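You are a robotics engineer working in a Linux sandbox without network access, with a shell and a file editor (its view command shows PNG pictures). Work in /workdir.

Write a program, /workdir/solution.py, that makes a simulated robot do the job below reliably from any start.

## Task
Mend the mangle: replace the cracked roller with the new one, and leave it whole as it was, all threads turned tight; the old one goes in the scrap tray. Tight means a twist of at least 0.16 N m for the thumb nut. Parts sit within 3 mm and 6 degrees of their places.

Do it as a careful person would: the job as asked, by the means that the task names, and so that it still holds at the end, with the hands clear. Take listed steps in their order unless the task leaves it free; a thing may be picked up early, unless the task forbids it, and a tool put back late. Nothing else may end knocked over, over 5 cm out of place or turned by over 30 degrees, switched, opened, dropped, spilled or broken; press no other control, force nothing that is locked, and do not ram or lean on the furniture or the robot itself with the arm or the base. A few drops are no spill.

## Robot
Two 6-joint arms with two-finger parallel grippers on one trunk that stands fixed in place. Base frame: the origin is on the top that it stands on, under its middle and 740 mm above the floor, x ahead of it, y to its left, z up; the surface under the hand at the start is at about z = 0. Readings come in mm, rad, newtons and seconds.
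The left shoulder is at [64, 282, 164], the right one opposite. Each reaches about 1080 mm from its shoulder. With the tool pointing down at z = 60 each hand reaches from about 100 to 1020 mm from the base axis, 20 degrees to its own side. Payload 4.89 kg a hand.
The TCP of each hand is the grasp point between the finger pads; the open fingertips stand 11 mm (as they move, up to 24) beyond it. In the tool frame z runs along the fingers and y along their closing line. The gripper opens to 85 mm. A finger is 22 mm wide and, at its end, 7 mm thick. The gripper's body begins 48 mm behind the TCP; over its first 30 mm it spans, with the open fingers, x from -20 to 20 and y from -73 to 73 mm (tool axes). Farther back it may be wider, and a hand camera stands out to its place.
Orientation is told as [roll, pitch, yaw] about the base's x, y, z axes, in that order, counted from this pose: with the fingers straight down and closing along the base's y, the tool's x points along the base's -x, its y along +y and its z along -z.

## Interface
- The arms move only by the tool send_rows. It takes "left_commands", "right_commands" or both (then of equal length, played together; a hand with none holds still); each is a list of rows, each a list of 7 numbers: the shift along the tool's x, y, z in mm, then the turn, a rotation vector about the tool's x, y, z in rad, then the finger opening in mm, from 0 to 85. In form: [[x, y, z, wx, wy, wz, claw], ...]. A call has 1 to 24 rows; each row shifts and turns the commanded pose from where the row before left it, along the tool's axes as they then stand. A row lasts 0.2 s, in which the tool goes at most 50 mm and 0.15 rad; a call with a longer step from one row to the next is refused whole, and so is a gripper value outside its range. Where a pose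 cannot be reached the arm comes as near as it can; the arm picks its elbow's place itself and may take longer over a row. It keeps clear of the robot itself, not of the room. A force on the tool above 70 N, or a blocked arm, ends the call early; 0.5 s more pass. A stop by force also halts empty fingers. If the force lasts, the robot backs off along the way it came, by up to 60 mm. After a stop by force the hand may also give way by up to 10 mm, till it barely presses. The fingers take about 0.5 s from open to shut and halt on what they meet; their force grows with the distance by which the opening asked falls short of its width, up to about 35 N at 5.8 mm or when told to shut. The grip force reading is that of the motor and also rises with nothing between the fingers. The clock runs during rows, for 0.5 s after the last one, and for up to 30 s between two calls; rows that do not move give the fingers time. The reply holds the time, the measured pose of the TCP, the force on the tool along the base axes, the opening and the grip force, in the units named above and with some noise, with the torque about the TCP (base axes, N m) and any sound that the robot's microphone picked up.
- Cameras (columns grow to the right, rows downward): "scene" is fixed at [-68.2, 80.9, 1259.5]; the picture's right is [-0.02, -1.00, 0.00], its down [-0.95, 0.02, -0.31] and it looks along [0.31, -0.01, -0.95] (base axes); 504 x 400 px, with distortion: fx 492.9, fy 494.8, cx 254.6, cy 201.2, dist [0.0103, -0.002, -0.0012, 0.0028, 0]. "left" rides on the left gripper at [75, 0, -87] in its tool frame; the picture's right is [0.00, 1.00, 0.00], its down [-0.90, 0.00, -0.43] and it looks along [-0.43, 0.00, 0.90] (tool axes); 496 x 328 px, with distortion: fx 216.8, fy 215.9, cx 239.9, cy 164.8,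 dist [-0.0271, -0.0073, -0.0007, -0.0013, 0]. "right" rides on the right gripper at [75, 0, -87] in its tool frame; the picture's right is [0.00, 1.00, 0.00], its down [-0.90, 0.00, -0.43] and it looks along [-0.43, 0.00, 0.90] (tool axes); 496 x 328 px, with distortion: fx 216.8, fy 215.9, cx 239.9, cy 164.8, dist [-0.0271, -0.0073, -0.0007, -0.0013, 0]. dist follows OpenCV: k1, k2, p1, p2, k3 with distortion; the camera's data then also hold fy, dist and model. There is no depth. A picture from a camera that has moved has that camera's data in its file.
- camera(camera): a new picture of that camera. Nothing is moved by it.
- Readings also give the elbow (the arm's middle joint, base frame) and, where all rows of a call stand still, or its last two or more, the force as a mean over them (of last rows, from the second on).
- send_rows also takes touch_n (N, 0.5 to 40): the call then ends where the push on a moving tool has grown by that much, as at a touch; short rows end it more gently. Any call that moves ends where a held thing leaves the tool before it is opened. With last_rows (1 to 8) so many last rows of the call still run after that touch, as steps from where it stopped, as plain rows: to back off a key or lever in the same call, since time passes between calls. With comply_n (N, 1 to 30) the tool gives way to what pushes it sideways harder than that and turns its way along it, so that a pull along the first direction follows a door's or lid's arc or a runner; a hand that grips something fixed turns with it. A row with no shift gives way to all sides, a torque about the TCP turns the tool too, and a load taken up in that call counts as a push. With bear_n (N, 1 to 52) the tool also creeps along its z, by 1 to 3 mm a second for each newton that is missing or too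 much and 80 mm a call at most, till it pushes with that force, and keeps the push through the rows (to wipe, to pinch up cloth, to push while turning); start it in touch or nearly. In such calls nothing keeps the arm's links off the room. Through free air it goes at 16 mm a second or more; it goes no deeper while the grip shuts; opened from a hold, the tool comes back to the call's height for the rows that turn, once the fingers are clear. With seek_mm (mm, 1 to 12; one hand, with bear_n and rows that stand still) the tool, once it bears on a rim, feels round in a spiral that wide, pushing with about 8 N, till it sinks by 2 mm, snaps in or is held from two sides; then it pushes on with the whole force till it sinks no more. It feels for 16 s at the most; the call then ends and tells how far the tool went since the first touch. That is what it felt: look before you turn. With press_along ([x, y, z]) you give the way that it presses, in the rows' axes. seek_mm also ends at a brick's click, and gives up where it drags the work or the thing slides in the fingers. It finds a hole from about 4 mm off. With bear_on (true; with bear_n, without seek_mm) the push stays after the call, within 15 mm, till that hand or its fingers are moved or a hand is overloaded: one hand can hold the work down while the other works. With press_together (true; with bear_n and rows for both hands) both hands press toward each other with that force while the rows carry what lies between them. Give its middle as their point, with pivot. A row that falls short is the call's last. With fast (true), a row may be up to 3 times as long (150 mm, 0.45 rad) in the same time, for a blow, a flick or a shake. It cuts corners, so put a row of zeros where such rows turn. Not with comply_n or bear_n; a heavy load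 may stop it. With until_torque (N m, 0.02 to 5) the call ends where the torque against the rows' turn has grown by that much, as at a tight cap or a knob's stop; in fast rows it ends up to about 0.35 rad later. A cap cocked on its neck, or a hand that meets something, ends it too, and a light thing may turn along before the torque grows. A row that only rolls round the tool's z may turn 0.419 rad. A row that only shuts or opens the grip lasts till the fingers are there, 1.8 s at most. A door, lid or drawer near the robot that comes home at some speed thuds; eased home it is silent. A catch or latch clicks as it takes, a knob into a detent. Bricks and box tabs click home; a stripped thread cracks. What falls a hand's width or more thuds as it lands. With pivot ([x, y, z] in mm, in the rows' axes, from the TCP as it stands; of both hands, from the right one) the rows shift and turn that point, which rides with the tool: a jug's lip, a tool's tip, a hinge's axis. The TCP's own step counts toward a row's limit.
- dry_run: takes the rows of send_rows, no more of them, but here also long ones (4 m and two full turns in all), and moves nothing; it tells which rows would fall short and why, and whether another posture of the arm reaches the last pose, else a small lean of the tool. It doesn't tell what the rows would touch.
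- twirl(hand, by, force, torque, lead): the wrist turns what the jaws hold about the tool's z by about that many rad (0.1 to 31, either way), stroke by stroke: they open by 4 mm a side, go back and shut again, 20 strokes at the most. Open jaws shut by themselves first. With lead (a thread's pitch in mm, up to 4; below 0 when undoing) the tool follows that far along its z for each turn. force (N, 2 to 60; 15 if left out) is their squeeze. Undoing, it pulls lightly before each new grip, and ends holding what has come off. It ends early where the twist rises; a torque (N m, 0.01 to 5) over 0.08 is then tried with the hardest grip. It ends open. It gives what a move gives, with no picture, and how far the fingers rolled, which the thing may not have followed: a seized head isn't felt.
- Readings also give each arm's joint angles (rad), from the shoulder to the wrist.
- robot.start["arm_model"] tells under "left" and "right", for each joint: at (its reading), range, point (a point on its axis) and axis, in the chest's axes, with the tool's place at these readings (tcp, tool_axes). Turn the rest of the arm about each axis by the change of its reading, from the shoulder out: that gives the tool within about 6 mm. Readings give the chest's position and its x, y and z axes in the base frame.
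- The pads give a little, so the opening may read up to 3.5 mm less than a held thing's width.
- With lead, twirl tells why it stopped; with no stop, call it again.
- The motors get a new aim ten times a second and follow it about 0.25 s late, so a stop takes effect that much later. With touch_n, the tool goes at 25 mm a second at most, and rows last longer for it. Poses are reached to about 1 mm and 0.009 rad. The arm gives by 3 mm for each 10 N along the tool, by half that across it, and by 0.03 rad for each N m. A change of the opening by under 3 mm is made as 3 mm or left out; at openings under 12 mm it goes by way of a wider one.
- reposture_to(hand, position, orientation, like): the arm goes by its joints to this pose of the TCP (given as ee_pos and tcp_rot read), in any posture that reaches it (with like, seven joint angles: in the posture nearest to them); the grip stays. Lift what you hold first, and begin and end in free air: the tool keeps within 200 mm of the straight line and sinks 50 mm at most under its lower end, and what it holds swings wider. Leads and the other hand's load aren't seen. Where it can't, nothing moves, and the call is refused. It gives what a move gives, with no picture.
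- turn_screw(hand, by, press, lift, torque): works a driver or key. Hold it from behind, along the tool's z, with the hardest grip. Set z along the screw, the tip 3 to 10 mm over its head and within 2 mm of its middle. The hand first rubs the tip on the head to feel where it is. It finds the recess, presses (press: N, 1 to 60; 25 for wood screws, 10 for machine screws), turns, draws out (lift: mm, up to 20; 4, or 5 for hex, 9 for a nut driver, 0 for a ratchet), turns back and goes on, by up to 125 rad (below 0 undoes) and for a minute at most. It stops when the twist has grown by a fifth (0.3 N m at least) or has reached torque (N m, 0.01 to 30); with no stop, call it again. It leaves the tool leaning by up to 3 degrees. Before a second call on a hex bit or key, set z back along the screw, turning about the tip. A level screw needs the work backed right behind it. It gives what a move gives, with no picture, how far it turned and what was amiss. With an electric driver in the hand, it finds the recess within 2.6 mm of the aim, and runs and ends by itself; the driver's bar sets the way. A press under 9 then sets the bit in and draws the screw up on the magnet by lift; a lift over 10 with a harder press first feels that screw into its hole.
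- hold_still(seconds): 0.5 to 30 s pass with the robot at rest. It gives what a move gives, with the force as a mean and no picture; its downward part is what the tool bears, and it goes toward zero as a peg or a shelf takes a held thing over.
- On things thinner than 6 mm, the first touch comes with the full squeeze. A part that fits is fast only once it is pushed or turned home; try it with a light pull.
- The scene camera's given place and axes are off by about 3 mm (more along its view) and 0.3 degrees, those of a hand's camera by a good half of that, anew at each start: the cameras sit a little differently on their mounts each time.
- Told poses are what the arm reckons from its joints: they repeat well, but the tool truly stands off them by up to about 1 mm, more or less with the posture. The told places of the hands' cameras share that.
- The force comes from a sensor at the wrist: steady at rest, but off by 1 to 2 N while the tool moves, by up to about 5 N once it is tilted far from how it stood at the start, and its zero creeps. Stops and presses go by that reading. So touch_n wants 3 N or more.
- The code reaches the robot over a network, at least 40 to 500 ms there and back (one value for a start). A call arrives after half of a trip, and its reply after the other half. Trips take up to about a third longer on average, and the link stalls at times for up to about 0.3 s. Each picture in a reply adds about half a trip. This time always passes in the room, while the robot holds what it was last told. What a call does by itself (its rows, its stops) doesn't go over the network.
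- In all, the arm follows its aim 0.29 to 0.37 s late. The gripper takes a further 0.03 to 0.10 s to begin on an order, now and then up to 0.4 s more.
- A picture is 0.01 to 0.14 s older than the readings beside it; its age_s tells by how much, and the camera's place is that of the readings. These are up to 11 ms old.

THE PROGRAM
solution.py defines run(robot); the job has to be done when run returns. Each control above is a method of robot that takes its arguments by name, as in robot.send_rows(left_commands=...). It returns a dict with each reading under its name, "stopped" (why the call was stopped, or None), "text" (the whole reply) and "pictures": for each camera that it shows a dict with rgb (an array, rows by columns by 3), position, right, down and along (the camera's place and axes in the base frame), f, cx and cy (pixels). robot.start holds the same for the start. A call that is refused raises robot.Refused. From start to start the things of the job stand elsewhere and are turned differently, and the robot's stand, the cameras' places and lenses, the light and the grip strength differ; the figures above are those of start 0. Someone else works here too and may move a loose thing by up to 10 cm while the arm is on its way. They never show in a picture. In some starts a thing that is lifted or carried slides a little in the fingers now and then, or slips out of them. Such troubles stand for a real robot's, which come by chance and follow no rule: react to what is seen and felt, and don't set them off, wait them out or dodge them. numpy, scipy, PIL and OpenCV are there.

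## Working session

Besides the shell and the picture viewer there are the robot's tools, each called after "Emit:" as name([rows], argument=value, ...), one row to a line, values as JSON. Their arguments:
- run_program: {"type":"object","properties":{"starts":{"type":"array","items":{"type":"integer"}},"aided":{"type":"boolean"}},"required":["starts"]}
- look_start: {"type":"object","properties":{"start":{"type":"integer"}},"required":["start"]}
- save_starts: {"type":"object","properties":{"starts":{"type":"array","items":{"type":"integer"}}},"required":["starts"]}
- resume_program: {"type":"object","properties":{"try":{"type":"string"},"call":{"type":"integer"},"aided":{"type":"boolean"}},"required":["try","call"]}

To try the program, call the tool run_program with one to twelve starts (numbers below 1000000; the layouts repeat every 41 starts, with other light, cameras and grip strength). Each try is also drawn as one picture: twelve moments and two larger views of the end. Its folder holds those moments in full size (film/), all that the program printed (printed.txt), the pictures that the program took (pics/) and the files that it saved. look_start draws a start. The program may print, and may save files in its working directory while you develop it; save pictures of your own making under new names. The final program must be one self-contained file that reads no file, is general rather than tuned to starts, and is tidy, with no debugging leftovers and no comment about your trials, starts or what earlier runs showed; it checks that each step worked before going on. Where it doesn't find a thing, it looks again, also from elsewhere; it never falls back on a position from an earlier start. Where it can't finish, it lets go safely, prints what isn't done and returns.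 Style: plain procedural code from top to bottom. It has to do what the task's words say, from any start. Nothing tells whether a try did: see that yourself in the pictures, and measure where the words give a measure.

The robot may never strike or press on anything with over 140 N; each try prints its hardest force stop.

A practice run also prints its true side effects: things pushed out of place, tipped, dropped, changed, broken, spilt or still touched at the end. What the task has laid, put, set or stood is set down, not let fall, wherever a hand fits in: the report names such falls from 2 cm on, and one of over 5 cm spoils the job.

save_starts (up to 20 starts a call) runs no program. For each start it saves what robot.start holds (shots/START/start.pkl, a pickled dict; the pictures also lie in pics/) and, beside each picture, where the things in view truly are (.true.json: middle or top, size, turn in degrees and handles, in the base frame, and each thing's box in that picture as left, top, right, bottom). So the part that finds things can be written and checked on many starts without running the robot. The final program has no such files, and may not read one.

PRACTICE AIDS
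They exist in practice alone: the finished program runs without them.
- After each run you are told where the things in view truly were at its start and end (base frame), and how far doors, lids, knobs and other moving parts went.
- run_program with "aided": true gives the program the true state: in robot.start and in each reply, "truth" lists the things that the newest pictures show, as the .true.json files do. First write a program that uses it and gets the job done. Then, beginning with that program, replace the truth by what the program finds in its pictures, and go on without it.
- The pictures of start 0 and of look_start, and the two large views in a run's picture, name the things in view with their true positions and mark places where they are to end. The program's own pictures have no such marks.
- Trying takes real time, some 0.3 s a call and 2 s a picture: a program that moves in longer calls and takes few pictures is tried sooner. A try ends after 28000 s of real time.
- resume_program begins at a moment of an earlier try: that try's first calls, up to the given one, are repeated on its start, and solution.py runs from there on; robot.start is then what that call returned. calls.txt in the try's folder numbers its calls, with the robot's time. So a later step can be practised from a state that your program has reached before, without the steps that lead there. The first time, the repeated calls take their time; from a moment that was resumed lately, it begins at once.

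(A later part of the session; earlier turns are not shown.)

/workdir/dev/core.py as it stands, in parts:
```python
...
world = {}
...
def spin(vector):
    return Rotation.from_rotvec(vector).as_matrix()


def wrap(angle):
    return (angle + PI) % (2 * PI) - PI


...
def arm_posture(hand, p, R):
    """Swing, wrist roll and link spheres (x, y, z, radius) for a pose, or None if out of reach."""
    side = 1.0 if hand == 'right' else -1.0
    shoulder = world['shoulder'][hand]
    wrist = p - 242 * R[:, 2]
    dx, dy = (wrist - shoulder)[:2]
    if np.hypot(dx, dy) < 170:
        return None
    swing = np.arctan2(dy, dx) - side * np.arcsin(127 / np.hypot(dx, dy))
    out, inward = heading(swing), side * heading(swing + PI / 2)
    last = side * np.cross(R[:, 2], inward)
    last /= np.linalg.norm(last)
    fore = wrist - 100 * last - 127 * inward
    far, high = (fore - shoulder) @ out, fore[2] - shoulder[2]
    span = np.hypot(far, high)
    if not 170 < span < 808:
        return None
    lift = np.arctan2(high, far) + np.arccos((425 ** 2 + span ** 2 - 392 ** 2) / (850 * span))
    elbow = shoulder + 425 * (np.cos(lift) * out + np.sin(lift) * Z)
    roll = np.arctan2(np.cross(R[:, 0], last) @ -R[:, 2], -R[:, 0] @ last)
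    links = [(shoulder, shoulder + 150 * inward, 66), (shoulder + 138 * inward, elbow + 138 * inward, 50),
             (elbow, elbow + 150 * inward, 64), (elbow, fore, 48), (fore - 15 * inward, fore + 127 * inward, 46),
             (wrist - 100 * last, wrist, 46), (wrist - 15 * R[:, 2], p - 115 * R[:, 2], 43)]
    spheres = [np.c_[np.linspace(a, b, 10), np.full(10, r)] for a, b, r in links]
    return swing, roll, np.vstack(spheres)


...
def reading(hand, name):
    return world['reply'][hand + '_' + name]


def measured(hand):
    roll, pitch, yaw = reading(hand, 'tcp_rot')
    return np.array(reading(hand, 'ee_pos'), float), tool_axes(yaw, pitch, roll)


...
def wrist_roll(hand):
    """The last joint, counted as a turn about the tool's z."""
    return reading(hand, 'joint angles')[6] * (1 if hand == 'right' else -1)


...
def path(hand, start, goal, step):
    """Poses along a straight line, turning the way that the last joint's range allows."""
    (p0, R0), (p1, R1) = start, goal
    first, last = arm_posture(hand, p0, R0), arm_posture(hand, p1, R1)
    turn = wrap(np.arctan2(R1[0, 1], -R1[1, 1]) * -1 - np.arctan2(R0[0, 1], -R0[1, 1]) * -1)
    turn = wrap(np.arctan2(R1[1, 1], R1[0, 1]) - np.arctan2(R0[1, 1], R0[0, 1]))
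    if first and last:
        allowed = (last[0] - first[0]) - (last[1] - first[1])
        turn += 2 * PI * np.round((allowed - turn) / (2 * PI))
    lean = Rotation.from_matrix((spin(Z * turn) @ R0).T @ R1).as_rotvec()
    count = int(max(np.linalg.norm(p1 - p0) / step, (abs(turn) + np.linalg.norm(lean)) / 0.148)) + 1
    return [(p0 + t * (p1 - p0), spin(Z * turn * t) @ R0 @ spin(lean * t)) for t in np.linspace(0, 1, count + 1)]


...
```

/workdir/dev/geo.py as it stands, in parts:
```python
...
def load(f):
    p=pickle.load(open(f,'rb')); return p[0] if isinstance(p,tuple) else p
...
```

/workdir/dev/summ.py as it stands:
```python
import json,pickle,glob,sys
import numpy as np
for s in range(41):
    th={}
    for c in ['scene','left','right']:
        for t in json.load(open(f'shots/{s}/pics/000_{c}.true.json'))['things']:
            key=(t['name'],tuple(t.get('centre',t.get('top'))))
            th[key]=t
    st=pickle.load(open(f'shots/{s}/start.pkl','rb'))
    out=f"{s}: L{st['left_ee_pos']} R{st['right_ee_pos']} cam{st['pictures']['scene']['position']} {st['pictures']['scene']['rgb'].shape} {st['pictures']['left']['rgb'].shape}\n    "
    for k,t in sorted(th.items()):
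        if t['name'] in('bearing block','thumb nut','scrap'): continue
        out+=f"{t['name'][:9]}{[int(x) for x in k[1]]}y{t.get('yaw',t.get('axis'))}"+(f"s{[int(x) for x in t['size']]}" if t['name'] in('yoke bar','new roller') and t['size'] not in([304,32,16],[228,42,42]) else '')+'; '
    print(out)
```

```bash
cd /workdir && cat dev/dbg.py dev/skel.py dev/geo.py dev/up.py
```

```text
import pickle
DBG = {'n': 0, 'last': {}}


def log(hand, tag=''):
    r = world['reply']; h = hand
    print(f"{r['t']:.0f} {h[0]} {tag}", r[h+'_ee_pos'], r[h+'_tcp_rot'], 'F', force(h).round(1).tolist(), 'T', r[h+'_ft_torque'], 'op', r[h+'_opening'], r[h+'_grip_force'],
          *[l for l in r['text'].split('\n') if 'sound' in l or 'thud' in l or 'heard' in l])


def keep(reply, camera, tag):
    DBG['n'] += 1
    pic = dict(reply['pictures'][camera])
    pickle.dump((pic, reply.get('truth'), {k: v for k, v in reply.items() if k not in ('pictures', 'truth', 'text')}), open(f"p{DBG['n']:03d}_{tag}_{camera}.pkl", 'wb'))


def snap(hand, tag):
    r = world['reply'] = world['robot'].camera(camera=hand)
    keep(r, hand, tag)
    for t in r['truth']:
        if 'centre' not in t or 'moves' in t: continue
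        c = np.array(t['centre'])
        old = DBG['last'].setdefault(t['name'], [])
        if not any(np.linalg.norm(c - o) < 3 for o in old):
            if c[2] < 60 or t['name'] == 'mangle leaflet': print('     seen', tag, t['name'], t['centre'], t['yaw'], t['tilt'], t['foot_top_z'])
            old.append(c)
    world['truth'] = r['truth']
    for t in r['truth']:
        if t['name'] in ('mangle leaflet', 'scrap tray', 'roller cradle', 'new roller', 'scrap'): world[t['name']] = t
    return r['truth']


def nearest(name, p):
    c = [t for t in world['truth'] if t['name'] == name]
    return min(c, key=lambda t: np.linalg.norm(np.array(t['centre']) - p)) if c else None


def inhand(hand, name, tag):
    snap(hand, tag); p, R = measured(hand); t = nearest(name, p)
    if t is None: print('   inhand none'); return None
    d = R.T @ (np.array(t['centre']) - p)
    print(f"   inhand {tag}", d.round(1), 'yaw', t['yaw'], 'tilt', t['tilt'], 'ft', t['foot_top_z'], 'op', reading(hand, 'opening'))
    return d


def rise(hand, z=TRAVEL_Z):
    p = world['aim'][hand][0]
    if p[2] < z - 1: return move(hand, [p[0], p[1], z])


def travel(hand, p, R, jaw=None, z=TRAVEL_Z):
    if rise(hand, min(z, 280)): raise Stuck('rise')
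    if move(hand, [p[0], p[1], max(z, p[2])], R, jaw): raise Stuck('travel')
    if move_exactly(hand, np.array(p, float), R): raise Stuck('down')


def idle(hand):
    s = 1 if hand == 'left' else -1
    rise(hand); p = world['aim'][hand][0]
    move(hand, [380, s * 293, 520], tool_axes(0), 85); move(hand, [380, s * 293, 640])


def put(hand, name, p, R, tag, jaw, z=TRAVEL_Z):
    travel(hand, p + 15 * Z, R, z=z); inhand(hand, name, tag + '_carried')
    move(hand, p - 12 * Z, step=4, touch_n=5); set_jaw(hand, jaw); move(hand, p + 50 * Z); snap(hand, tag + '_put')


def fetch(hand, name, p, yaw, grip_z, jaw, tag, turnmod=PI):
    for k in range(4):
        travel(hand, [p[0], p[1], 200], tool_axes(yaw), jaw, z=TRAVEL_Z if k == 0 else 200); snap(hand, tag + '_far'); t = nearest(name, p)
        if t is None: raise Stuck('lost')
        p = np.array(t['centre'], float)
        if name != 'thumb nut':
            y = np.radians(t['yaw']); yaw = yaw + (y - yaw + PI / 2) % PI - PI / 2
        g = np.array([p[0], p[1], p[2] + grip_z])
        move_exactly(hand, g + 45 * Z, tool_axes(yaw)); snap(hand, tag + '_near'); t = nearest(name, p)
        if t is None or np.linalg.norm(np.array(t['centre']) - p) > 2: continue
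        if move(hand, g, step=5, touch_n=6): move(hand, g + 45 * Z); continue
        set_jaw(hand, 0); log(hand, 'grip ' + tag)
        if reading(hand, 'opening') > 20:
            inhand(hand, name, tag + '_grip'); return yaw
        set_jaw(hand, jaw); move(hand, g + 45 * Z)
    raise Stuck('fetch')


def fit(hand, name, c, R, grip_z, up, tag, jaw, z=TRAVEL_Z):
    g = c + grip_z * Z
    travel(hand, g + up * Z, R, z=z); d = inhand(hand, name, tag + '_over')
    if d is None or np.linalg.norm(d) > 60: raise Stuck('lost ' + tag)
    if abs(d[0]) > 1: g = g - R[:, 0] * d[0]; move_exactly(hand, g + up * Z)
    for k in range(8):
        move(hand, g - 8 * Z, step=5, touch_n=8)
        p, f = measured(hand)[0], force(hand)
        if p[2] - d[2] < c[2] + 2: break
        send(hand, [[0, 0, 1.5, 0, 0, 0, 0]] + rest(hand)); log(hand, 'bear'); f = force(hand); p = measured(hand)[0]
        g[:2] = p[:2] + 0.5 * f[:2] / max(np.linalg.norm(f[:2]), 1)
        move(hand, [g[0], g[1], p[2] + 1])
    inhand(hand, name, tag + '_in')
    if jaw: set_jaw(hand, jaw); rise(hand, 275); snap(hand, tag + '_done')


def undo(hand, side):
    c = on_mangle(0, side * ROD_V, 235.5)
    travel(hand, c + 25 * Z, tool_axes(0), 46, z=275); snap(hand, 'nutover')
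    move_exactly(hand, c); send(hand, roll_rows(2.9 - wrist_roll(hand), 46))
    for k in range(10):
        a = -2.9 - wrist_roll(hand)
        send(hand, rest(hand, 1, 0) + roll_rows(a, 0, a / 2 / PI * THREAD_PITCH) + [[0, 0, -2, 0, 0, 0, 0]] + rest(hand, 2, 0))
        if k > 4: log(hand, f'pull {k}')
        if force(hand)[2] > -2.5: break
        send(hand, [[0, 0, 2, 0, 0, 0, 0]] + rest(hand, 1, 38) + roll_rows(5.8, 38))
    inhand(hand, 'thumb nut', 'nutoff')
    move(hand, measured(hand)[0] + 22 * Z, step=10)


def run(robot):
    world.update(robot=robot, reply=robot.start, jaw={'left': 85, 'right': 85})
    world['aim'] = {h: measured(h) for h in ('left', 'right')}
    world['shoulder'] = {h: np.array(robot.start['chest position']) + robot.start['arm_model'][h]['point'][0] for h in ('left', 'right')}
    try:
        job()
    except Stuck as e:
        print('STUCK', e)
        for h in ('left', 'right', 'scene'): snap(h, 'stuck')
        print(world['truth'])


def job():
    for h, s in (('left', 1), ('right', -1)):
        move(h, [300, s * 220, 480], tool_axes(0), pause=1); snap(h, 'survey')
        y = nearest('yoke bar', Z)
        if y:
            n = [t['centre'] for t in world['truth'] if 'moves' in t and 0]
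            world['origin'] = np.array([round((y['centre'][0] + 2) / 50) * 50 - 1.7, round(y['centre'][1] / 50) * 50, 0.]); world['yaw'] = 0.
    print('origin', world['origin'])
    idle('left'); h = 'right'
    move(h, on_mangle(20, -100, 450), pause=1); snap(h, 'survey2')
    for yaw in (-PI / 2, 0, PI / 2, PI - 0.01):
        R = tool_axes(yaw); p = on_mangle(0, -ROD_V, 270)
        a = arm_posture(h, p, R)
        if abs(a[1]) > 3: continue
        move(h, p, R, pause=2); snap(h, 'calib'); print('model', round(a[0], 3), round(a[1], 3), reading(h, 'joint angles'), wrist_roll(h))
    nr = np.array(world['new roller']['centre']) - world['origin']
    shift = -90 if nr[0] > 60 and nr[1] < 100 else 0
    spots = {'nut-1': (130, -210), 'nut1': (130, -140 + shift * 0.2), 'block-1': (240, -330), 'block1': (140, -75 + shift * 0.1), 'yoke': (240, -140 + shift * 1.6)}
    if shift: spots['block-1'] = (140, -280 + 20); spots['nut-1'] = (-130, -200); spots['nut1'] = (130, -170); spots['yoke'] = (260, -300)
    Yw = PI / 2
    for side in (-1, 1):
        undo(h, side); put(h, 'thumb nut', on_mangle(*spots[f'nut{side}'], 27), tool_axes(Yw), f'nut{side}', 50, z=275)
    travel(h, on_mangle(0, 0, 270), tool_axes(Yw), 50); snap(h, 'yokeover'); move_exactly(h, on_mangle(0, 0, 218.5)); set_jaw(h, 0); inhand(h, 'yoke bar', 'yoke_grip')
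    move(h, on_mangle(0, 0, 265), step=10); put(h, 'yoke bar', on_mangle(*spots['yoke'], 25.5), tool_axes(Yw), 'yoke', 50)
    for side in (-1, 1):
        R = tool_axes(-side * Yw * -1)
        travel(h, on_mangle(0, side * BLOCK_V, 240), R, 46); snap(h, 'blockover'); move_exactly(h, on_mangle(0, side * BLOCK_V, 190)); set_jaw(h, 0); inhand(h, 'bearing block', 'block_grip')
        move(h, on_mangle(0, side * BLOCK_V, 225), step=10); put(h, 'bearing block', on_mangle(*spots[f'block{side}'], 51), tool_axes(Yw), f'block{side}', 50)
    travel(h, on_mangle(0, 0, 200), tool_axes(Yw), 62); snap(h, 'oldover'); move_exactly(h, on_mangle(0, 0, 140)); set_jaw(h, 0); inhand(h, 'cracked roller', 'old_grip')
    move(h, on_mangle(0, 0, 190), step=10); tr = world['scrap']['top']
    put(h, 'cracked roller', np.array([tr[0], tr[1], 35.]), tool_axes(0), 'old', 60)
    # new roller
    t = world['new roller']; p = np.array(t['centre'], float); best = None
    for hand in ('right', 'left'):
        for flip in (0, PI):
            yaw = np.radians(t['yaw']) + flip; R = tool_axes(yaw); g = p + 10 * Z
            a = arm_posture(hand, g, R); b = arm_posture(hand, g + 250 * Z, R)
            if not a or not b or abs(a[1]) > 2.8: continue
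            s = min(gap(a[2], mangle_boxes()), gap(hand_spheres(g, R, 60), mangle_boxes()), gap(b[2], mangle_boxes()))
            print('cand', hand, flip, round(s), round(a[1], 2))
            s = min(s, 30) - abs(a[1]) + (3 if hand == 'left' else 0)
            if best is None or s > best[0]: best = (s, hand, yaw)
    if best is None or best[0] < 0: raise Stuck('no grasp')
    hand = best[1]
    if hand == 'left': idle('right')
    yaw = fetch(hand, 'new roller', p, best[2], 10, 62, 'new')
    fit(hand, 'new roller', on_mangle(0, 0, ROLLER_Z), tool_axes(-Yw if hand == 'left' else Yw), 10, 55, 'new', 60)
    if hand == 'left': idle('left')
    for side in (-1, 1):
        fetch(h, 'bearing block', on_mangle(*spots[f'block{side}'], 27), Yw, 24, 50, f'block{side}')
        fit(h, 'bearing block', on_mangle(0, side * BLOCK_V, 166), tool_axes(side * Yw), 24, 35, f'block{side}', 46)
    fetch(h, 'yoke bar', on_mangle(*spots['yoke'], 8), Yw, 17.5, 50, 'yoke')
    fit(h, 'yoke bar', on_mangle(0, 0, 201), tool_axes(Yw), 17.5, 46, 'yoke', 46)
    for side in (-1, 1):
        fetch(h, 'thumb nut', on_mangle(*spots[f'nut{side}'], 8), Yw, 19, 50, f'nut{side}')
        fit(h, 'thumb nut', on_mangle(0, side * ROD_V, 225), tool_axes(0), 19, 22, f'nut{side}', 46, z=275)
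    idle(h)
import numpy as np,cv2,pickle
def load(f):
    p=pickle.load(open(f,'rb')); return p[0] if isinstance(p,tuple) else p
def project(pic,P):
    d=np.asarray(P,float)-pic['position']
    z=d@pic['along']; x=d@pic['right']/z; y=d@pic['down']/z
    k1,k2,p1,p2,k3=pic['dist']; r=x*x+y*y; g=1+r*(k1+r*(k2+r*k3))
    return np.stack([pic['cx']+pic['f']*(x*g+2*p1*x*y+p2*(r+2*x*x)),pic['cy']+pic['fy']*(y*g+p1*(r+2*y*y)+2*p2*x*y)],-1)
def plane(pic,o,a,b,ra,rb,s=8,grid=5):
    A,B=np.meshgrid(np.arange(ra[0],ra[1],1/s),np.arange(rb[1],rb[0],-1/s))
    P=np.array(o,float)+A[...,None]*np.array(a,float)+B[...,None]*np.array(b,float)
    uv=project(pic,P).astype(np.float32)
    im=cv2.remap(pic['rgb'][:,:,::-1],uv[...,0],uv[...,1],cv2.INTER_CUBIC)
    im=(255*(im/255.)**0.8).astype(np.uint8)
    ov=im.copy()
    for t in range(int(np.ceil(ra[0]/grid))*grid,ra[1],grid):
        x=int((t-ra[0])*s); cv2.line(ov,(x,0),(x,9999),(255,255,0),1)
        if t%(2*grid)==0: cv2.putText(im,str(t),(x+2,12),0,0.45,(0,255,255),1);cv2.putText(ov,str(t),(x+2,12),0,0.45,(0,255,255),1)
    for t in range(int(np.ceil(rb[0]/grid))*grid,rb[1],grid):
        y=int((rb[1]-t)*s); cv2.line(ov,(0,y),(9999,y),(255,255,0),1)
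        if t%(2*grid)==0: cv2.putText(im,str(t),(2,y-2),0,0.45,(0,255,255),1);cv2.putText(ov,str(t),(2,y-2),0,0.45,(0,255,255),1)
    return cv2.addWeighted(im,0.75,ov,0.25,0)
import sys,pickle,cv2,numpy as np
out=sys.argv[1]; k=float(sys.argv[2]); ims=[]
for f in sys.argv[3:]:
    if f.endswith('.pkl'):
        p=pickle.load(open(f,'rb')); p=p[0] if isinstance(p,tuple) else p
        im=p['rgb'][:,:,::-1]
    else: im=cv2.imread(f)
    im=cv2.resize(im[::-1,::-1],None,fx=k,fy=k,interpolation=cv2.INTER_CUBIC)
    cv2.putText(im,f.split('/')[-1],(5,20),0,0.6,(0,255,255),1)
    ims.append(im)
n=max(1,int(2000//ims[0].shape[1])); n=min(n,len(ims))
while len(ims)%n: ims.append(ims[0]*0)
cv2.imwrite(out,np.vstack([np.hstack(ims[i:i+n]) for i in range(0,len(ims),n)]))
```

```bash
cd /workdir && python3 - <<'E'
import pickle,numpy as np
s=pickle.load(open('shots/0/start.pkl','rb'))
print(s.keys())
for h in ('left','right'):
    m=s['arm_model'][h]
    for k,v in m.items(): print(h,k,v)
print({k:(v if k!='rgb' else v.shape) for k,v in s['pictures']['right'].items()})
E
cat shots/0/pics/*right*.true.json | head -c 3000; python3 dev/summ.py | head -50
```

```text
dict_keys(['stopped', 'text', 't', 'left_ee_pos', 'left_tcp_rot', 'left_wrist_force', 'left_ft_torque', 'left_opening', 'left_grip_force', 'left_joint angles', 'left_elbow', 'right_ee_pos', 'right_tcp_rot', 'right_wrist_force', 'right_ft_torque', 'right_opening', 'right_grip_force', 'right_joint angles', 'right_elbow', 'chest position', 'chest axes', 'pictures', 'arm_model'])
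left at [-0.03299, -0.15848, 0.00017, 1.45752, 1.29957, 1.56975, -0.03159]
left range [[-2.96706, 2.96706], [-1.65806, 1.95477], [0.0, 0.0], [0.03491, 2.86234], [-1.15192, 4.76475], [-2.96706, 2.96706], [-3.05433, 3.05433]]
left point [[60.0, 420.0, 0.0], [64.6, 282.1, 0.0], [64.6, 282.1, 0.0], [-6.8, 410.8, 419.7], [370.6, 423.3, 525.0], [374.8, 296.3, 525.0], [474.8, 299.5, 425.0]]
left axis [[0.0, 0.0, -1.0], [-0.033, 0.9995, 0.0], [0.0, 0.0, 0.0], [-0.033, 0.9995, 0.0], [0.033, -0.9995, 0.0], [0.9995, 0.033, 0.0005], [-0.0006, 0.001, 1.0]]
left slides [False, False, False, False, False, False, False]
left tcp [474.8, 299.4, 283.0]
left tool_axes [[-1.0, -0.0015, -0.0006], [-0.0015, 1.0, -0.001], [0.0006, -0.001, -1.0]]
right at [0.48555, -0.08919, 0.0, 1.28491, 1.19538, 1.57062, 0.48625]
right range [[-2.96706, 2.96706], [-1.65806, 1.95477], [0.0, 0.0], [0.03491, 2.86234], [-1.15192, 4.76475], [-2.96706, 2.96706], [-3.05433, 3.05433]]
right point [[60.0, -420.0, 0.0], [-4.4, -298.0, 0.0], [-4.4, -298.0, 0.0], [23.3, -431.5, 423.3], [345.9, -261.2, 566.9], [286.6, -148.9, 566.9], [375.0, -102.2, 466.9]]
right axis [[0.0, 0.0, 1.0], [-0.4667, 0.8844, 0.0], [0.0, 0.0, 0.0], [-0.4667, 0.8844, 0.0], [0.4667, -0.8844, 0.0], [-0.8844, -0.4667, 0.0004], [-0.0004, -0.0001, -1.0]]
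right slides [False, False, False, False, False, False, False]
right tcp [374.9, -102.3, 324.9]
right tool_axes [[-1.0, 0.0006, 0.0004], [0.0006, 1.0, -0.0001], [-0.0004, -0.0001, -1.0]]
{'position': array([ 299.4, -101.1,  574.7]), 'right': array([ 1.7e-03,  1.0e+00, -7.0e-04]), 'down': array([ 0.9028, -0.0013,  0.4302]), 'along': array([ 0.4302, -0.0014, -0.9028]), 'f': 216.8, 'cx': 239.9, 'cy': 164.8, 'fy': 215.9, 'dist': array([-0.0271, -0.0073, -0.0007, -0.0013,  0.    ]), 'model': 'radial', 'age_s': 0.044, 'rgb': (328, 496, 3)}
{"time_s": 0.0, "things": [{"name": "new roller", "centre": [227.0, 237.0, 21.0], "size": [228.0, 42.0, 42.0], "yaw": 23.0, "tilt": 0, "foot_top_z": [0.0, 42.0], "box": [373, -20, 406, 80]}, {"name": "bearing block", "centre": [298.0, 150.0, 166.0], "size": [25.0, 32.0, 54.0], "yaw": -90.0, "tilt": 2, "foot_top_z": [139.0, 193.0]}, {"name": "bearing block", "centre": [298.0, -50.0, 166.0], "size": [25.0, 32.0, 54.0], "yaw": -90.0, "tilt": 2, "foot_top_z": [139.0, 193.0]}, {"name": "yoke bar", "centre": [297.0, 50.0, 201.0], "size": [304.0, 32.0, 16.0], "yaw": -90.0, "tilt": 2, "foot_top_z": [193.0, 209.0], "box": [239, 47, 434, 74]}, {"name": "thumb nut", "centre": [298.0, 187.0, 217.0], "size": [30.0, 30.0, 16.0], "yaw": -90.0, "tilt": 0, "foot_top_z": [209.0, 225.0], "box": [415, 51, 440, 75]}, {"name": "thumb nut", "centre": [298.0, -87.0, 217.0], "size": [30.0, 30.0, 16.0], "yaw": -90.0, "tilt": 0, "foot_top_z": [209.0, 225.0], "box": [239, 48, 260, 71]}, {"name": "cracked roller", "centre": [299.0, 50.0, 130.0], "size": [228.0, 42.0, 42.0], "yaw": -90.0, "tilt": 1, "foot_top_z": [109.0, 152.0], "box": [275, 71, 365, 74]}, {"name": "scrap", "top": [318.0, -295.0, 4.0], "size": [109.0, 274.0], "yaw": -90.0}, {"name": "mangle leaflet", "centre":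 [524.0, 450.0, 133.0], "size": [420.0, 193.0, 265.0], "yaw": -86.0, "tilt": 0, "foot_top_z": [0.0, 265.0], "box": [353, 109, 512, 233]}, {"name": "cranked lower roller", "centre": [298.0, 31.0, 84.0], "moves": "turns", "axis": [0.0, -1.0, 0.0], "pivot": [298.0, 50.0, 88.0], "now": 0.0, "shut_open": [0.0, 360.0], "box": [211, 56, 275, 71]}]}0: L[474.9, 299.2, 447.1] R[374.8, -102.3, 488.7] cam[ -68.2   80.9 1259.5] (400, 504, 3) (328, 496, 3)
    cracked r[299, 50, 130]y-90.0; cranked l[298, 31, 84]y[0.0, -1.0, 0.0]; mangle le[524, 450, 133]y-86.0; new rolle[227, 237, 21]y23.0; yoke bar[297, 50, 201]y-90.0; 
1: L[381.8, -71.2, 423.2] R[458.3, -516.2, 437.5] cam[-215.7 -847.8  815.8] (400, 504, 3) (328, 496, 3)
    cracked r[348, -249, 130]y-90.0; cranked l[348, -269, 84]y[0.0, -1.0, 0.0]; mangle le[629, 49, 133]y-90.0; new rolle[398, 16, 21]y171.0; roller cr[358, 80, 13]y0.0; scrap tra[369, -595, 15]y-90.0; yoke bar[348, -249, 201]y-90.0; 
2: L[451.3, 146.7, 438.4] R[424.2, -214.1, 486.0] cam[   5.  -527.2 1022.3] (400, 504, 3) (328, 496, 3)
    cracked r[349, 0, 130]y-90.0; cranked l[348, -19, 84]y[0.0, -1.0, 0.0]; new rolle[443, 188, 21]y173.0; yoke bar[347, 0, 201]y-90.0; 
3: L[443.1, 170.3, 433.8] R[409.4, -239.6, 467.2] cam[-195.7 -158.8 1553.3] (400, 504, 3) (328, 496, 3)
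    cracked r[299, 0, 130]y-90.0; cranked l[298, -19, 84]y[0.0, -1.0, 0.0]; mangle le[529, 370, 133]y-86.0; new rolle[238, 227, 21]y17.0; yoke bar[297, 0, 201]y-90.0; 
4: L[399.6, 394.5, 451.9] R[474.2, -21.6, 420.2] cam[-156.7 -320.7 1020.2] (400, 504, 3) (328, 496, 3)
    cracked r[249, 150, 130]y-90.0; cranked l[248, 131, 84]y[0.0, -1.0, 0.0]; mangle le[550, 499, 133]y-86.0; new rolle[331, 318, 21]y120.0; yoke bar[247, 150, 201]y-90.0; 
5: L[393.7, 485.5, 460.3] R[470.6, 60.4, 417.5] cam[-181.6  818.1  858.5] (400, 504, 3) (328, 496, 3)
    cracked r[249, 150, 130]y-90.0; cranked l[248, 131, 84]y[0.0, -1.0, 0.0]; mangle le[508, 432, 133]y-93.0; new rolle[326, 296, 21]y96.0; yoke bar[247, 150, 201]y-90.0; 
6: L[512.5, 228.0, 426.5] R[371.1, -115.3, 513.3] cam[  61.6 -732.1  747.8] (400, 504, 3) (328, 496, 3)
    cracked r[349, 50, 130]y-90.0; cranked l[348, 31, 84]y[0.0, -1.0, 0.0]; mangle le[633, 376, 133]y-78.0; new rolle[313, 307, 21]y32.0; yoke bar[347, 50, 201]y-90.0; 
7: L[491.4, 269.8, 443.9] R[355.8, -156.3, 514.6] cam[ -66.3  511.8 1011.6] (400, 504, 3) (328, 496, 3)
    cracked r[349, 50, 130]y-90.0; mangle le[619, 281, 133]y-89.0; new rolle[447, 131, 21]y98.0; yoke bar[347, 50, 201]y-90.0; 
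8: L[373.1, 108.1, 464.8] R[337.2, -193.4, 508.8] cam[-171.7 -592.5 1369.5] (400, 504, 3) (328, 496, 3)
    cracked r[299, 0, 130]y-90.0; cranked l[298, -19, 84]y[0.0, -1.0, 0.0]; new rolle[371, 235, 21]y-174.0; yoke bar[297, 0, 201]y-90.0; 
9: L[362.0, 140.3, 480.0] R[356.8, -154.0, 499.5] cam[-189.  -329.8 1090.9] (400, 504, 3) (328, 496, 3)
    cracked r[299, 50, 130]y-90.0; cranked l[298, 31, 84]y[0.0, -1.0, 0.0]; new rolle[209, 173, 21]y87.0; yoke bar[297, 50, 201]y-90.0; 
10: L[379.2, 84.5, 440.9] R[339.3, -188.8, 512.8] cam[-180.9 -568.2  957. ] (400, 504, 3) (328, 496, 3)
    cracked r[298, -50, 130]y-90.0; cranked l[298, -69, 84]y[0.0, -1.0, 0.0]; new rolle[355, 255, 36]y6.0; yoke bar[298, -50, 201]y-90.0; 
11: L[355.6, 156.7, 477.8] R[376.9, -93.0, 457.9] cam[-356.4  523.1 1319.2] (400, 504, 3) (328, 496, 3)
    cracked r[349, 50, 130]y-90.0; cranked l[348, 31, 84]y[0.0, -1.0, 0.0]; new rolle[284, 322, 21]y-171.0; yoke bar[347, 50, 201]y-90.0; 
12: L[363.6, 136.8, 508.2] R[435.5, -187.8, 440.6] cam[-192.1 -800.3  589.9] (400, 504, 3) (328, 496, 3)
    cracked r[349, -50, 130]y-90.0; cranked l[348, -69, 84]y[0.0, -1.0, 0.0]; new rolle[370, 371, 21]y2.0; yoke bar[347, -50, 201]y-90.0; 
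13: L[476.1, 296.7, 445.7] R[372.6, -109.1, 483.4] cam[-569.8 -435.4  476. ] (400, 504, 3) (328, 496, 3)
    cracked r[348, 50, 130]y-90.0; cranked l[348, 31, 84]y[0.0, -1.0, 0.0]; mangle le[572, 439, 133]y-106.0; new rolle[283, 329, 36]y-13.0; yoke bar[348, 50, 201]y-90.0; 
14: L[376.9, 96.0, 447.6] R[477.1, -384.6, 435.0] cam[-104.7  -21.3  840.8] (400, 504, 3) (328, 496, 3)
    cracked r[299, -50, 130]y-90.0; cranked l[298, -69, 84]y[0.0, -1.0, 0.0]; mangle le[540, 202, 133]y-93.0; new rolle[232, 152, 21]y5.0; yoke bar[297, -50, 201]y-90.0; 
15: L[373.1, 107.5, 500.7] R[481.8, -288.2, 412.0] cam[  77.5 -817.   781.6] (400, 504, 3) (328, 496, 3)
    cracked r[299, 0, 130]y-90.0; cranked l[298, -19, 84]y[0.0, -1.0, 0.0]; new rolle[204, 167, 21]y-127.0; scrap tra[318, -345, 15]y-90.0; yoke bar[297, 0, 201]y-90.0; 
16: L[338.4, 190.2, 509.8] R[372.7, -109.0, 511.5] cam[-113.  -502.7  929.5] (400, 504, 3) (328, 496, 3)
    cracked r[348, 50, 130]y-90.0; new rolle[512, 250, 21]y106.0; yoke bar[348, 50, 201]y-90.0; 
17: L[437.4, 186.4, 446.3] R[334.5, -197.0, 515.6] cam[-334.5 -607.3 1308.9] (400, 504, 3) (328, 496, 3)
    cracked r[299, 0, 130]y-90.0; cranked l[298, -19, 84]y[0.0, -1.0, 0.0]; mangle le[553, 345, 133]y-94.0; new rolle[277, 201, 21]y169.0; yoke bar[297, 0, 201]y-90.0; 
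18: L[389.2, -1.6, 471.0] R[309.2, -468.7, 505.5] cam[-389.8 -956.4 1129.4] (400, 504, 3) (328, 496, 3)
    cracked r[348, -249, 130]y-90.0; new rolle[293, 12, 21]y17.0; yoke bar[348, -251, 201]y-90.0; 
19: L[483.3, 284.8, 462.9] R[379.2, -85.8, 423.8] cam[-248.7 -540.9 1289.6] (400, 504, 3) (328, 496, 3)
    cracked r[349, 50, 130]y-90.0; cranked l[348, 31, 84]y[0.0, -1.0, 0.0]; mangle le[659, 354, 133]y-86.0; new rolle[387, 258, 21]y-4.0; yoke bar[347, 50, 201]y-90.0; 
20: L[377.4, 90.5, 472.3] R[420.3, -222.8, 467.0] cam[-354.3 -650.9 1315.2] (400, 504, 3) (328, 496, 3)
    cracked r[299, 0, 130]y-90.0; cranked l[298, -19, 84]y[0.0, -1.0, 0.0]; new rolle[202, 159, 21]y-114.0; yoke bar[297, 0, 201]y-90.0; 
21: L[490.6, 271.4, 437.4] R[380.3, -79.3, 435.7] cam[-177.1 -739.5  531.1] (400, 504, 3) (328, 496, 3)
    cracked r[349, 50, 130]y-90.0; cranked l[348, 31, 84]y[0.0, -1.0, 0.0]; mangle le[647, 410, 133]y-96.0; new rolle[323, 283, 21]y9.0; yoke bar[347, 50, 201]y-90.0; 
22: L[432.6, 194.4, 470.3] R[369.4, -118.3, 499.2] cam[-462.  -497.5  675.2] (400, 504, 3) (328, 496, 3)
    cracked r[349, 50, 130]y-90.0; cranked l[348, 31, 84]y[0.0, -1.0, 0.0]; new rolle[271, 258, 21]y174.0; yoke bar[347, 50, 201]y-90.0; 
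23: L[346.6, 174.5, 511.7] R[366.8, -126.7, 493.4] cam[-202.8  235.1 1546.5] (400, 504, 3) (328, 496, 3)
    cracked r[349, 50, 130]y-90.0; cranked l[348, 31, 84]y[0.0, -1.0, 0.0]; new rolle[344, 265, 21]y155.0; yoke bar[347, 50, 201]y-90.0; 
24: L[469.5, 306.0, 445.2] R[455.3, -134.4, 414.7] cam[-9.410e+01  8.000e-01  8.467e+02] (400, 504, 3) (328, 496, 3)
    cracked r[349, 50, 130]y-90.0; cranked l[348, 31, 84]y[0.0, -1.0, 0.0]; mangle le[653, 425, 133]y-90.0; new rolle[422, 295, 21]y-173.0; scrap tra[368, -295, 15]y-90.0; yoke bar[347, 50, 201]y-90.0; Exception ignored on flushing sys.stdout:
BrokenPipeError: [Errno 32] Broken pipe
```

```bash
cd /workdir && python3 - <<'E'
s=open('dev/core.py').read()
s=s.replace("np.arcsin(127 / np.hypot(dx, dy))","np.arcsin(134 / np.hypot(dx, dy))")
s=s.replace("roll = np.arctan2(np.cross(R[:, 0], last) @ -R[:, 2], -R[:, 0] @ last)","roll = np.arctan2(np.cross(R[:, 0], last) @ R[:, 2], -R[:, 0] @ last)")
s=s.replace("    turn = wrap(np.arctan2(R1[0, 1], -R1[1, 1]) * -1 - np.arctan2(R0[0, 1], -R0[1, 1]) * -1)\n","")
open('dev/core.py','w').write(s)
E
cat > dev/t_arm.py <<'E'
import sys,pickle; sys.path.insert(0,'dev')
from core import *
for n in (0,1,5,18):
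    s=pickle.load(open(f'shots/{n}/start.pkl','rb'))
    world['reply']=s
    world['shoulder'] = {h: np.array(s['chest position']) + s['arm_model'][h]['point'][0] for h in ('left', 'right')}
    for h in ('left','right'):
        p,R=measured(h); a=arm_posture(h,p,R)
        print(n,h,round(a[0],3),round(a[1],3),reading(h,'joint angles'),wrist_roll(h), a[2][20,:3].round(), reading(h,'elbow'))
    print(arm_posture(h,p,R@spin(Z*0.3))[1])
E
python3 dev/t_arm.py; cat dev/core.py dev/dbg.py dev/skel.py > solution.py
```

```text
0 left 0.033 0.032 [-0.033, -0.159, 0.0, 1.457, 1.3, 1.569, -0.031] 0.031 [ -7. 418. 584.] [-7.1, 410.9, 584.0]
0 right 0.486 0.486 [0.485, -0.089, 0.0, 1.285, 1.196, 1.571, 0.487] 0.487 [  26. -438.  587.] [22.9, -431.1, 587.0]
0.785809845489602
1 left -0.761 -0.761 [0.761, 0.211, 0.0, 1.14, 1.351, 1.571, 0.761] -0.761 [125. 359. 580.] [120.1, 353.9, 580.1]
1 right -0.571 -0.573 [-0.572, -0.218, 0.0, 1.529, 1.311, 1.571, -0.572] -0.572 [ -17. -370.  579.] [-13.1, -364.1, 578.8]
-0.27291877487671545
5 left 0.599 0.599 [-0.6, -0.368, 0.0, 1.569, 1.201, 1.571, -0.6] 0.6 [-66. 334. 560.] [-62.0, 328.1, 561.2]
5 right 0.65 0.65 [0.651, 0.328, 0.0, 1.004, 1.332, 1.571, 0.649] 0.649 [ 169. -337.  566.] [165.1, -332.0, 566.0]
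0.9498866783549662
18 left -0.655 -0.657 [0.654, 0.11, 0.0, 1.131, 1.243, 1.571, 0.656] -0.656 [ 97. 392. 587.] [92.9, 385.9, 586.0]
18 right -0.748 -0.75 [-0.75, -0.522, 0.0, 1.511, 0.988, 1.571, -0.752] -0.752 [ -95. -276.  533.] [-90.0, -270.0, 532.0]
-0.44968885041432843
```

Emit:
run_program(starts=[1,5,14,33], aided=true)

```text
start 1: the program crashed; ended at 13 s after 10 calls; force stops 0; side effects: none; picture: runs/013_start1/film.png
truly, at the start (base frame, mm): new roller middle [398.0, 16.0, 21.0], turned 171.0 degrees; bearing block middle [349.0, -150.0, 166.0], turned -90.0 degrees; bearing block middle [349.0, -349.0, 166.0], turned -90.0 degrees; yoke bar middle [348.0, -249.0, 201.0], turned -90.0 degrees; thumb nut middle [348.0, -113.0, 217.0], turned -90.0 degrees; thumb nut middle [349.0, -387.0, 217.0], turned -90.0 degrees; cracked roller middle [348.0, -249.0, 130.0], turned -90.0 degrees; scrap top [369.0, -595.0, 4.0], turned -90.0 degrees; cranked lower roller middle [348.0, -269.0, 84.0], turned to -12.3 degrees (shut 0.0, open 360.0); mangle leaflet middle [629.0, 49.0, 133.0], turned -90.0 degrees; roller cradle middle [358.0, 80.0, 13.0], turned 0.0 degrees; scrap tray middle [369.0, -595.0, 15.0], turned -90.0 degrees
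truly, at the end (base frame, mm): new roller middle [398.0, 16.0, 21.0], turned 171.0 degrees; bearing block middle [349.0, -150.0, 166.0], turned -90.0 degrees; bearing block middle [349.0, -349.0, 166.0], turned -90.0 degrees; yoke bar middle [348.0, -249.0, 201.0], turned -90.0 degrees; thumb nut middle [348.0, -113.0, 217.0], turned -90.0 degrees; thumb nut middle [349.0, -387.0, 217.0], turned -90.0 degrees; cracked roller middle [348.0, -249.0, 130.0], turned -90.0 degrees; scrap top [369.0, -595.0, 4.0], turned -90.0 degrees; cranked lower roller middle [348.0, -269.0, 84.0], turned to -12.3 degrees (shut 0.0, open 360.0); scrap tray middle [369.0, -595.0, 15.0], turned -90.0 degrees
truly, parts that move: cranked lower roller turns from 0 (shut) to 360 (open) degrees: -12.3 at the start, -12.3 to -12.3 on the way, -12.3 at the end
     seen survey new roller [398.0, 16.0, 21.0] 171.0 95 [-2.0, 44.0]
     seen survey scrap tray [369.0, -595.0, 15.0] -90.0 0 [0.0, 30.0]
origin [ 348.3 -250.     0. ]
Traceback (most recent call last):
  File "solution.py", line 316, in run
    job()
    ~~~^^
  File "solution.py", line 337, in job
    move(h, p, R, pause=2); snap(h, 'calib'); print('model', round(a[0], 3), round(a[1], 3), reading(h, 'joint angles'), wrist_roll(h))
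                                                                                             ~~~~~~~^^^^^^^^^^^^^^^^^^^
  File "solution.py", line 114, in reading
    return world['reply'][hand + '_' + name]
           ~~~~~~~~~~~~~~^^^^^^^^^^^^^^^^^^^
KeyError: 'right_joint angles'

start 5: the program crashed; ended at 15 s after 10 calls; force stops 0; side effects: none; picture: runs/013_start5/film.png
truly, at the start (base frame, mm): new roller middle [326.0, 296.0, 21.0], turned 96.0 degrees; bearing block middle [248.0, 250.0, 166.0], turned -90.0 degrees; bearing block middle [248.0, 50.0, 166.0], turned -90.0 degrees; yoke bar middle [247.0, 150.0, 201.0], turned -90.0 degrees; thumb nut middle [248.0, 287.0, 217.0], turned -90.0 degrees; thumb nut middle [248.0, 13.0, 217.0], turned -90.0 degrees; cracked roller middle [249.0, 150.0, 130.0], turned -90.0 degrees; scrap top [268.0, -195.0, 4.0], turned -90.0 degrees; mangle leaflet middle [508.0, 432.0, 133.0], turned -93.0 degrees; cranked lower roller middle [248.0, 131.0, 84.0], turned to 0.0 degrees (shut 0.0, open 360.0)
truly, at the end (base frame, mm): new roller middle [326.0, 296.0, 21.0], turned 96.0 degrees; bearing block middle [248.0, 250.0, 166.0], turned -90.0 degrees; bearing block middle [248.0, 50.0, 166.0], turned -90.0 degrees; yoke bar middle [247.0, 150.0, 201.0], turned -90.0 degrees; thumb nut middle [248.0, 287.0, 217.0], turned -90.0 degrees; thumb nut middle [248.0, 13.0, 217.0], turned -90.0 degrees; cracked roller middle [249.0, 150.0, 130.0], turned -90.0 degrees; scrap top [268.0, -195.0, 4.0], turned -90.0 degrees; cranked lower roller middle [248.0, 131.0, 84.0], turned to 0.0 degrees (shut 0.0, open 360.0); scrap tray middle [268.0, -195.0, 15.0], turned -90.0 degrees
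truly, parts that move: cranked lower roller turns from 0 (shut) to 360 (open) degrees: 0 at the start, 0 to 0 on the way, 0 at the end
     seen survey new roller [326.0, 296.0, 21.0] 96.0 0 [0.0, 42.0]
origin [248.3 150.    0. ]
     seen calib scrap tray [268.0, -195.0, 15.0] -90.0 0 [0.0, 30.0]
Traceback (most recent call last):
  File "solution.py", line 316, in run
    job()
    ~~~^^
  File "solution.py", line 337, in job
    move(h, p, R, pause=2); snap(h, 'calib'); print('model', round(a[0], 3), round(a[1], 3), reading(h, 'joint angles'), wrist_roll(h))
                                                                                             ~~~~~~~^^^^^^^^^^^^^^^^^^^
  File "solution.py", line 114, in reading
    return world['reply'][hand + '_' + name]
           ~~~~~~~~~~~~~~^^^^^^^^^^^^^^^^^^^
KeyError: 'right_joint angles'

start 14: the program crashed; ended at 13 s after 10 calls; force stops 0; side effects: none; picture: runs/013_start14/film.png
truly, at the start (base frame, mm): new roller middle [232.0, 152.0, 21.0], turned 5.0 degrees; bearing block middle [298.0, 50.0, 166.0], turned -90.0 degrees; bearing block middle [298.0, -150.0, 166.0], turned -90.0 degrees; yoke bar middle [297.0, -50.0, 201.0], turned -90.0 degrees; thumb nut middle [298.0, 87.0, 217.0], turned -90.0 degrees; thumb nut middle [298.0, -187.0, 217.0], turned -90.0 degrees; cracked roller middle [299.0, -50.0, 130.0], turned -90.0 degrees; scrap top [318.0, -395.0, 4.0], turned -90.0 degrees; cranked lower roller middle [298.0, -69.0, 84.0], turned to 0.0 degrees (shut 0.0, open 360.0); mangle leaflet middle [540.0, 202.0, 133.0], turned -93.0 degrees
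truly, at the end (base frame, mm): new roller middle [232.0, 152.0, 21.0], turned 5.0 degrees; bearing block middle [298.0, 50.0, 166.0], turned -90.0 degrees; bearing block middle [298.0, -150.0, 166.0], turned -90.0 degrees; yoke bar middle [297.0, -50.0, 201.0], turned -90.0 degrees; thumb nut middle [298.0, 87.0, 217.0], turned -90.0 degrees; thumb nut middle [298.0, -187.0, 217.0], turned -90.0 degrees; cracked roller middle [299.0, -50.0, 130.0], turned -90.0 degrees; scrap top [318.0, -395.0, 4.0], turned -90.0 degrees; cranked lower roller middle [298.0, -69.0, 84.0], turned to 0.0 degrees (shut 0.0, open 360.0); scrap tray middle [318.0, -395.0, 15.0], turned -90.0 degrees
truly, parts that move: cranked lower roller turns from 0 (shut) to 360 (open) degrees: 0 at the start, 0 to 0 on the way, 0 at the end
     seen survey new roller [232.0, 152.0, 21.0] 5.0 0 [0.0, 42.0]
origin [298.3 -50.    0. ]
     seen calib scrap tray [318.0, -395.0, 15.0] -90.0 0 [0.0, 30.0]
Traceback (most recent call last):
  File "solution.py", line 316, in run
    job()
    ~~~^^
  File "solution.py", line 337, in job
    move(h, p, R, pause=2); snap(h, 'calib'); print('model', round(a[0], 3), round(a[1], 3), reading(h, 'joint angles'), wrist_roll(h))
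                                                                                             ~~~~~~~^^^^^^^^^^^^^^^^^^^
  File "solution.py", line 114, in reading
    return world['reply'][hand + '_' + name]
           ~~~~~~~~~~~~~~^^^^^^^^^^^^^^^^^^^
KeyError: 'right_joint angles'

start 33: the program crashed; ended at 13 s after 10 calls; force stops 0; side effects: none; picture: runs/013_start33/film.png
truly, at the start (base frame, mm): new roller middle [312.0, 509.0, 21.0], turned -5.0 degrees; bearing block middle [248.0, 350.0, 166.0], turned -90.0 degrees; bearing block middle [248.0, 150.0, 166.0], turned -90.0 degrees; yoke bar middle [247.0, 250.0, 201.0], turned -90.0 degrees; thumb nut middle [248.0, 387.0, 217.0], turned -90.0 degrees; thumb nut middle [248.0, 113.0, 217.0], turned -90.0 degrees; cracked roller middle [249.0, 250.0, 130.0], turned -90.0 degrees; scrap top [268.0, -95.0, 4.0], turned -90.0 degrees; cranked lower roller middle [248.0, 231.0, 84.0], turned to 0.0 degrees (shut 0.0, open 360.0); mangle leaflet middle [556.0, 633.0, 133.0], turned -92.0 degrees
truly, at the end (base frame, mm): new roller middle [312.0, 509.0, 21.0], turned -5.0 degrees; bearing block middle [248.0, 350.0, 166.0], turned -90.0 degrees; bearing block middle [248.0, 150.0, 166.0], turned -90.0 degrees; yoke bar middle [247.0, 250.0, 201.0], turned -90.0 degrees; thumb nut middle [248.0, 387.0, 217.0], turned -90.0 degrees; thumb nut middle [248.0, 113.0, 217.0], turned -90.0 degrees; cracked roller middle [249.0, 250.0, 130.0], turned -90.0 degrees; scrap top [268.0, -95.0, 4.0], turned -90.0 degrees; cranked lower roller middle [248.0, 231.0, 84.0], turned to 0.0 degrees (shut 0.0, open 360.0); scrap tray middle [268.0, -95.0, 15.0], turned -90.0 degrees
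truly, parts that move: cranked lower roller turns from 0 (shut) to 360 (open) degrees: 0 at the start, 0 to 0 on the way, 0 at the end
     seen survey new roller [312.0, 509.0, 21.0] -5.0 104 [-4.0, 47.0]
origin [248.3 250.    0. ]
     seen calib scrap tray [268.0, -95.0, 15.0] -90.0 0 [0.0, 30.0]
Traceback (most recent call last):
  File "solution.py", line 316, in run
    job()
    ~~~^^
  File "solution.py", line 337, in job
    move(h, p, R, pause=2); snap(h, 'calib'); print('model', round(a[0], 3), round(a[1], 3), reading(h, 'joint angles'), wrist_roll(h))
                                                                                             ~~~~~~~^^^^^^^^^^^^^^^^^^^
  File "solution.py", line 114, in reading
    return world['reply'][hand + '_' + name]
           ~~~~~~~~~~~~~~^^^^^^^^^^^^^^^^^^^
KeyError: 'right_joint angles'
```

```bash
ls /workdir/runs
```

```text
002_start1
005_start0
006_start0
007_start0
008_start0
009_start0
010_start0
011_start0
012_start0
013_start1
013_start14
013_start33
013_start5
```

```bash
cd /workdir && sed -i "s/    r = world\['reply'\] = world\['robot'\].camera(camera=hand)/    r = world['robot'].camera(camera=hand); world['reply'] = {**world['reply'], **r}/" dev/dbg.py && grep -n "camera(camera" dev/dbg.py && cat dev/core.py dev/dbg.py dev/skel.py > solution.py; python3 -c "
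import pickle
p=pickle.load(open('runs/013_start1/p001_survey_left.pkl','rb')); print(p[2])"
```

```text
{'stopped': None, 'taken': ''}
```

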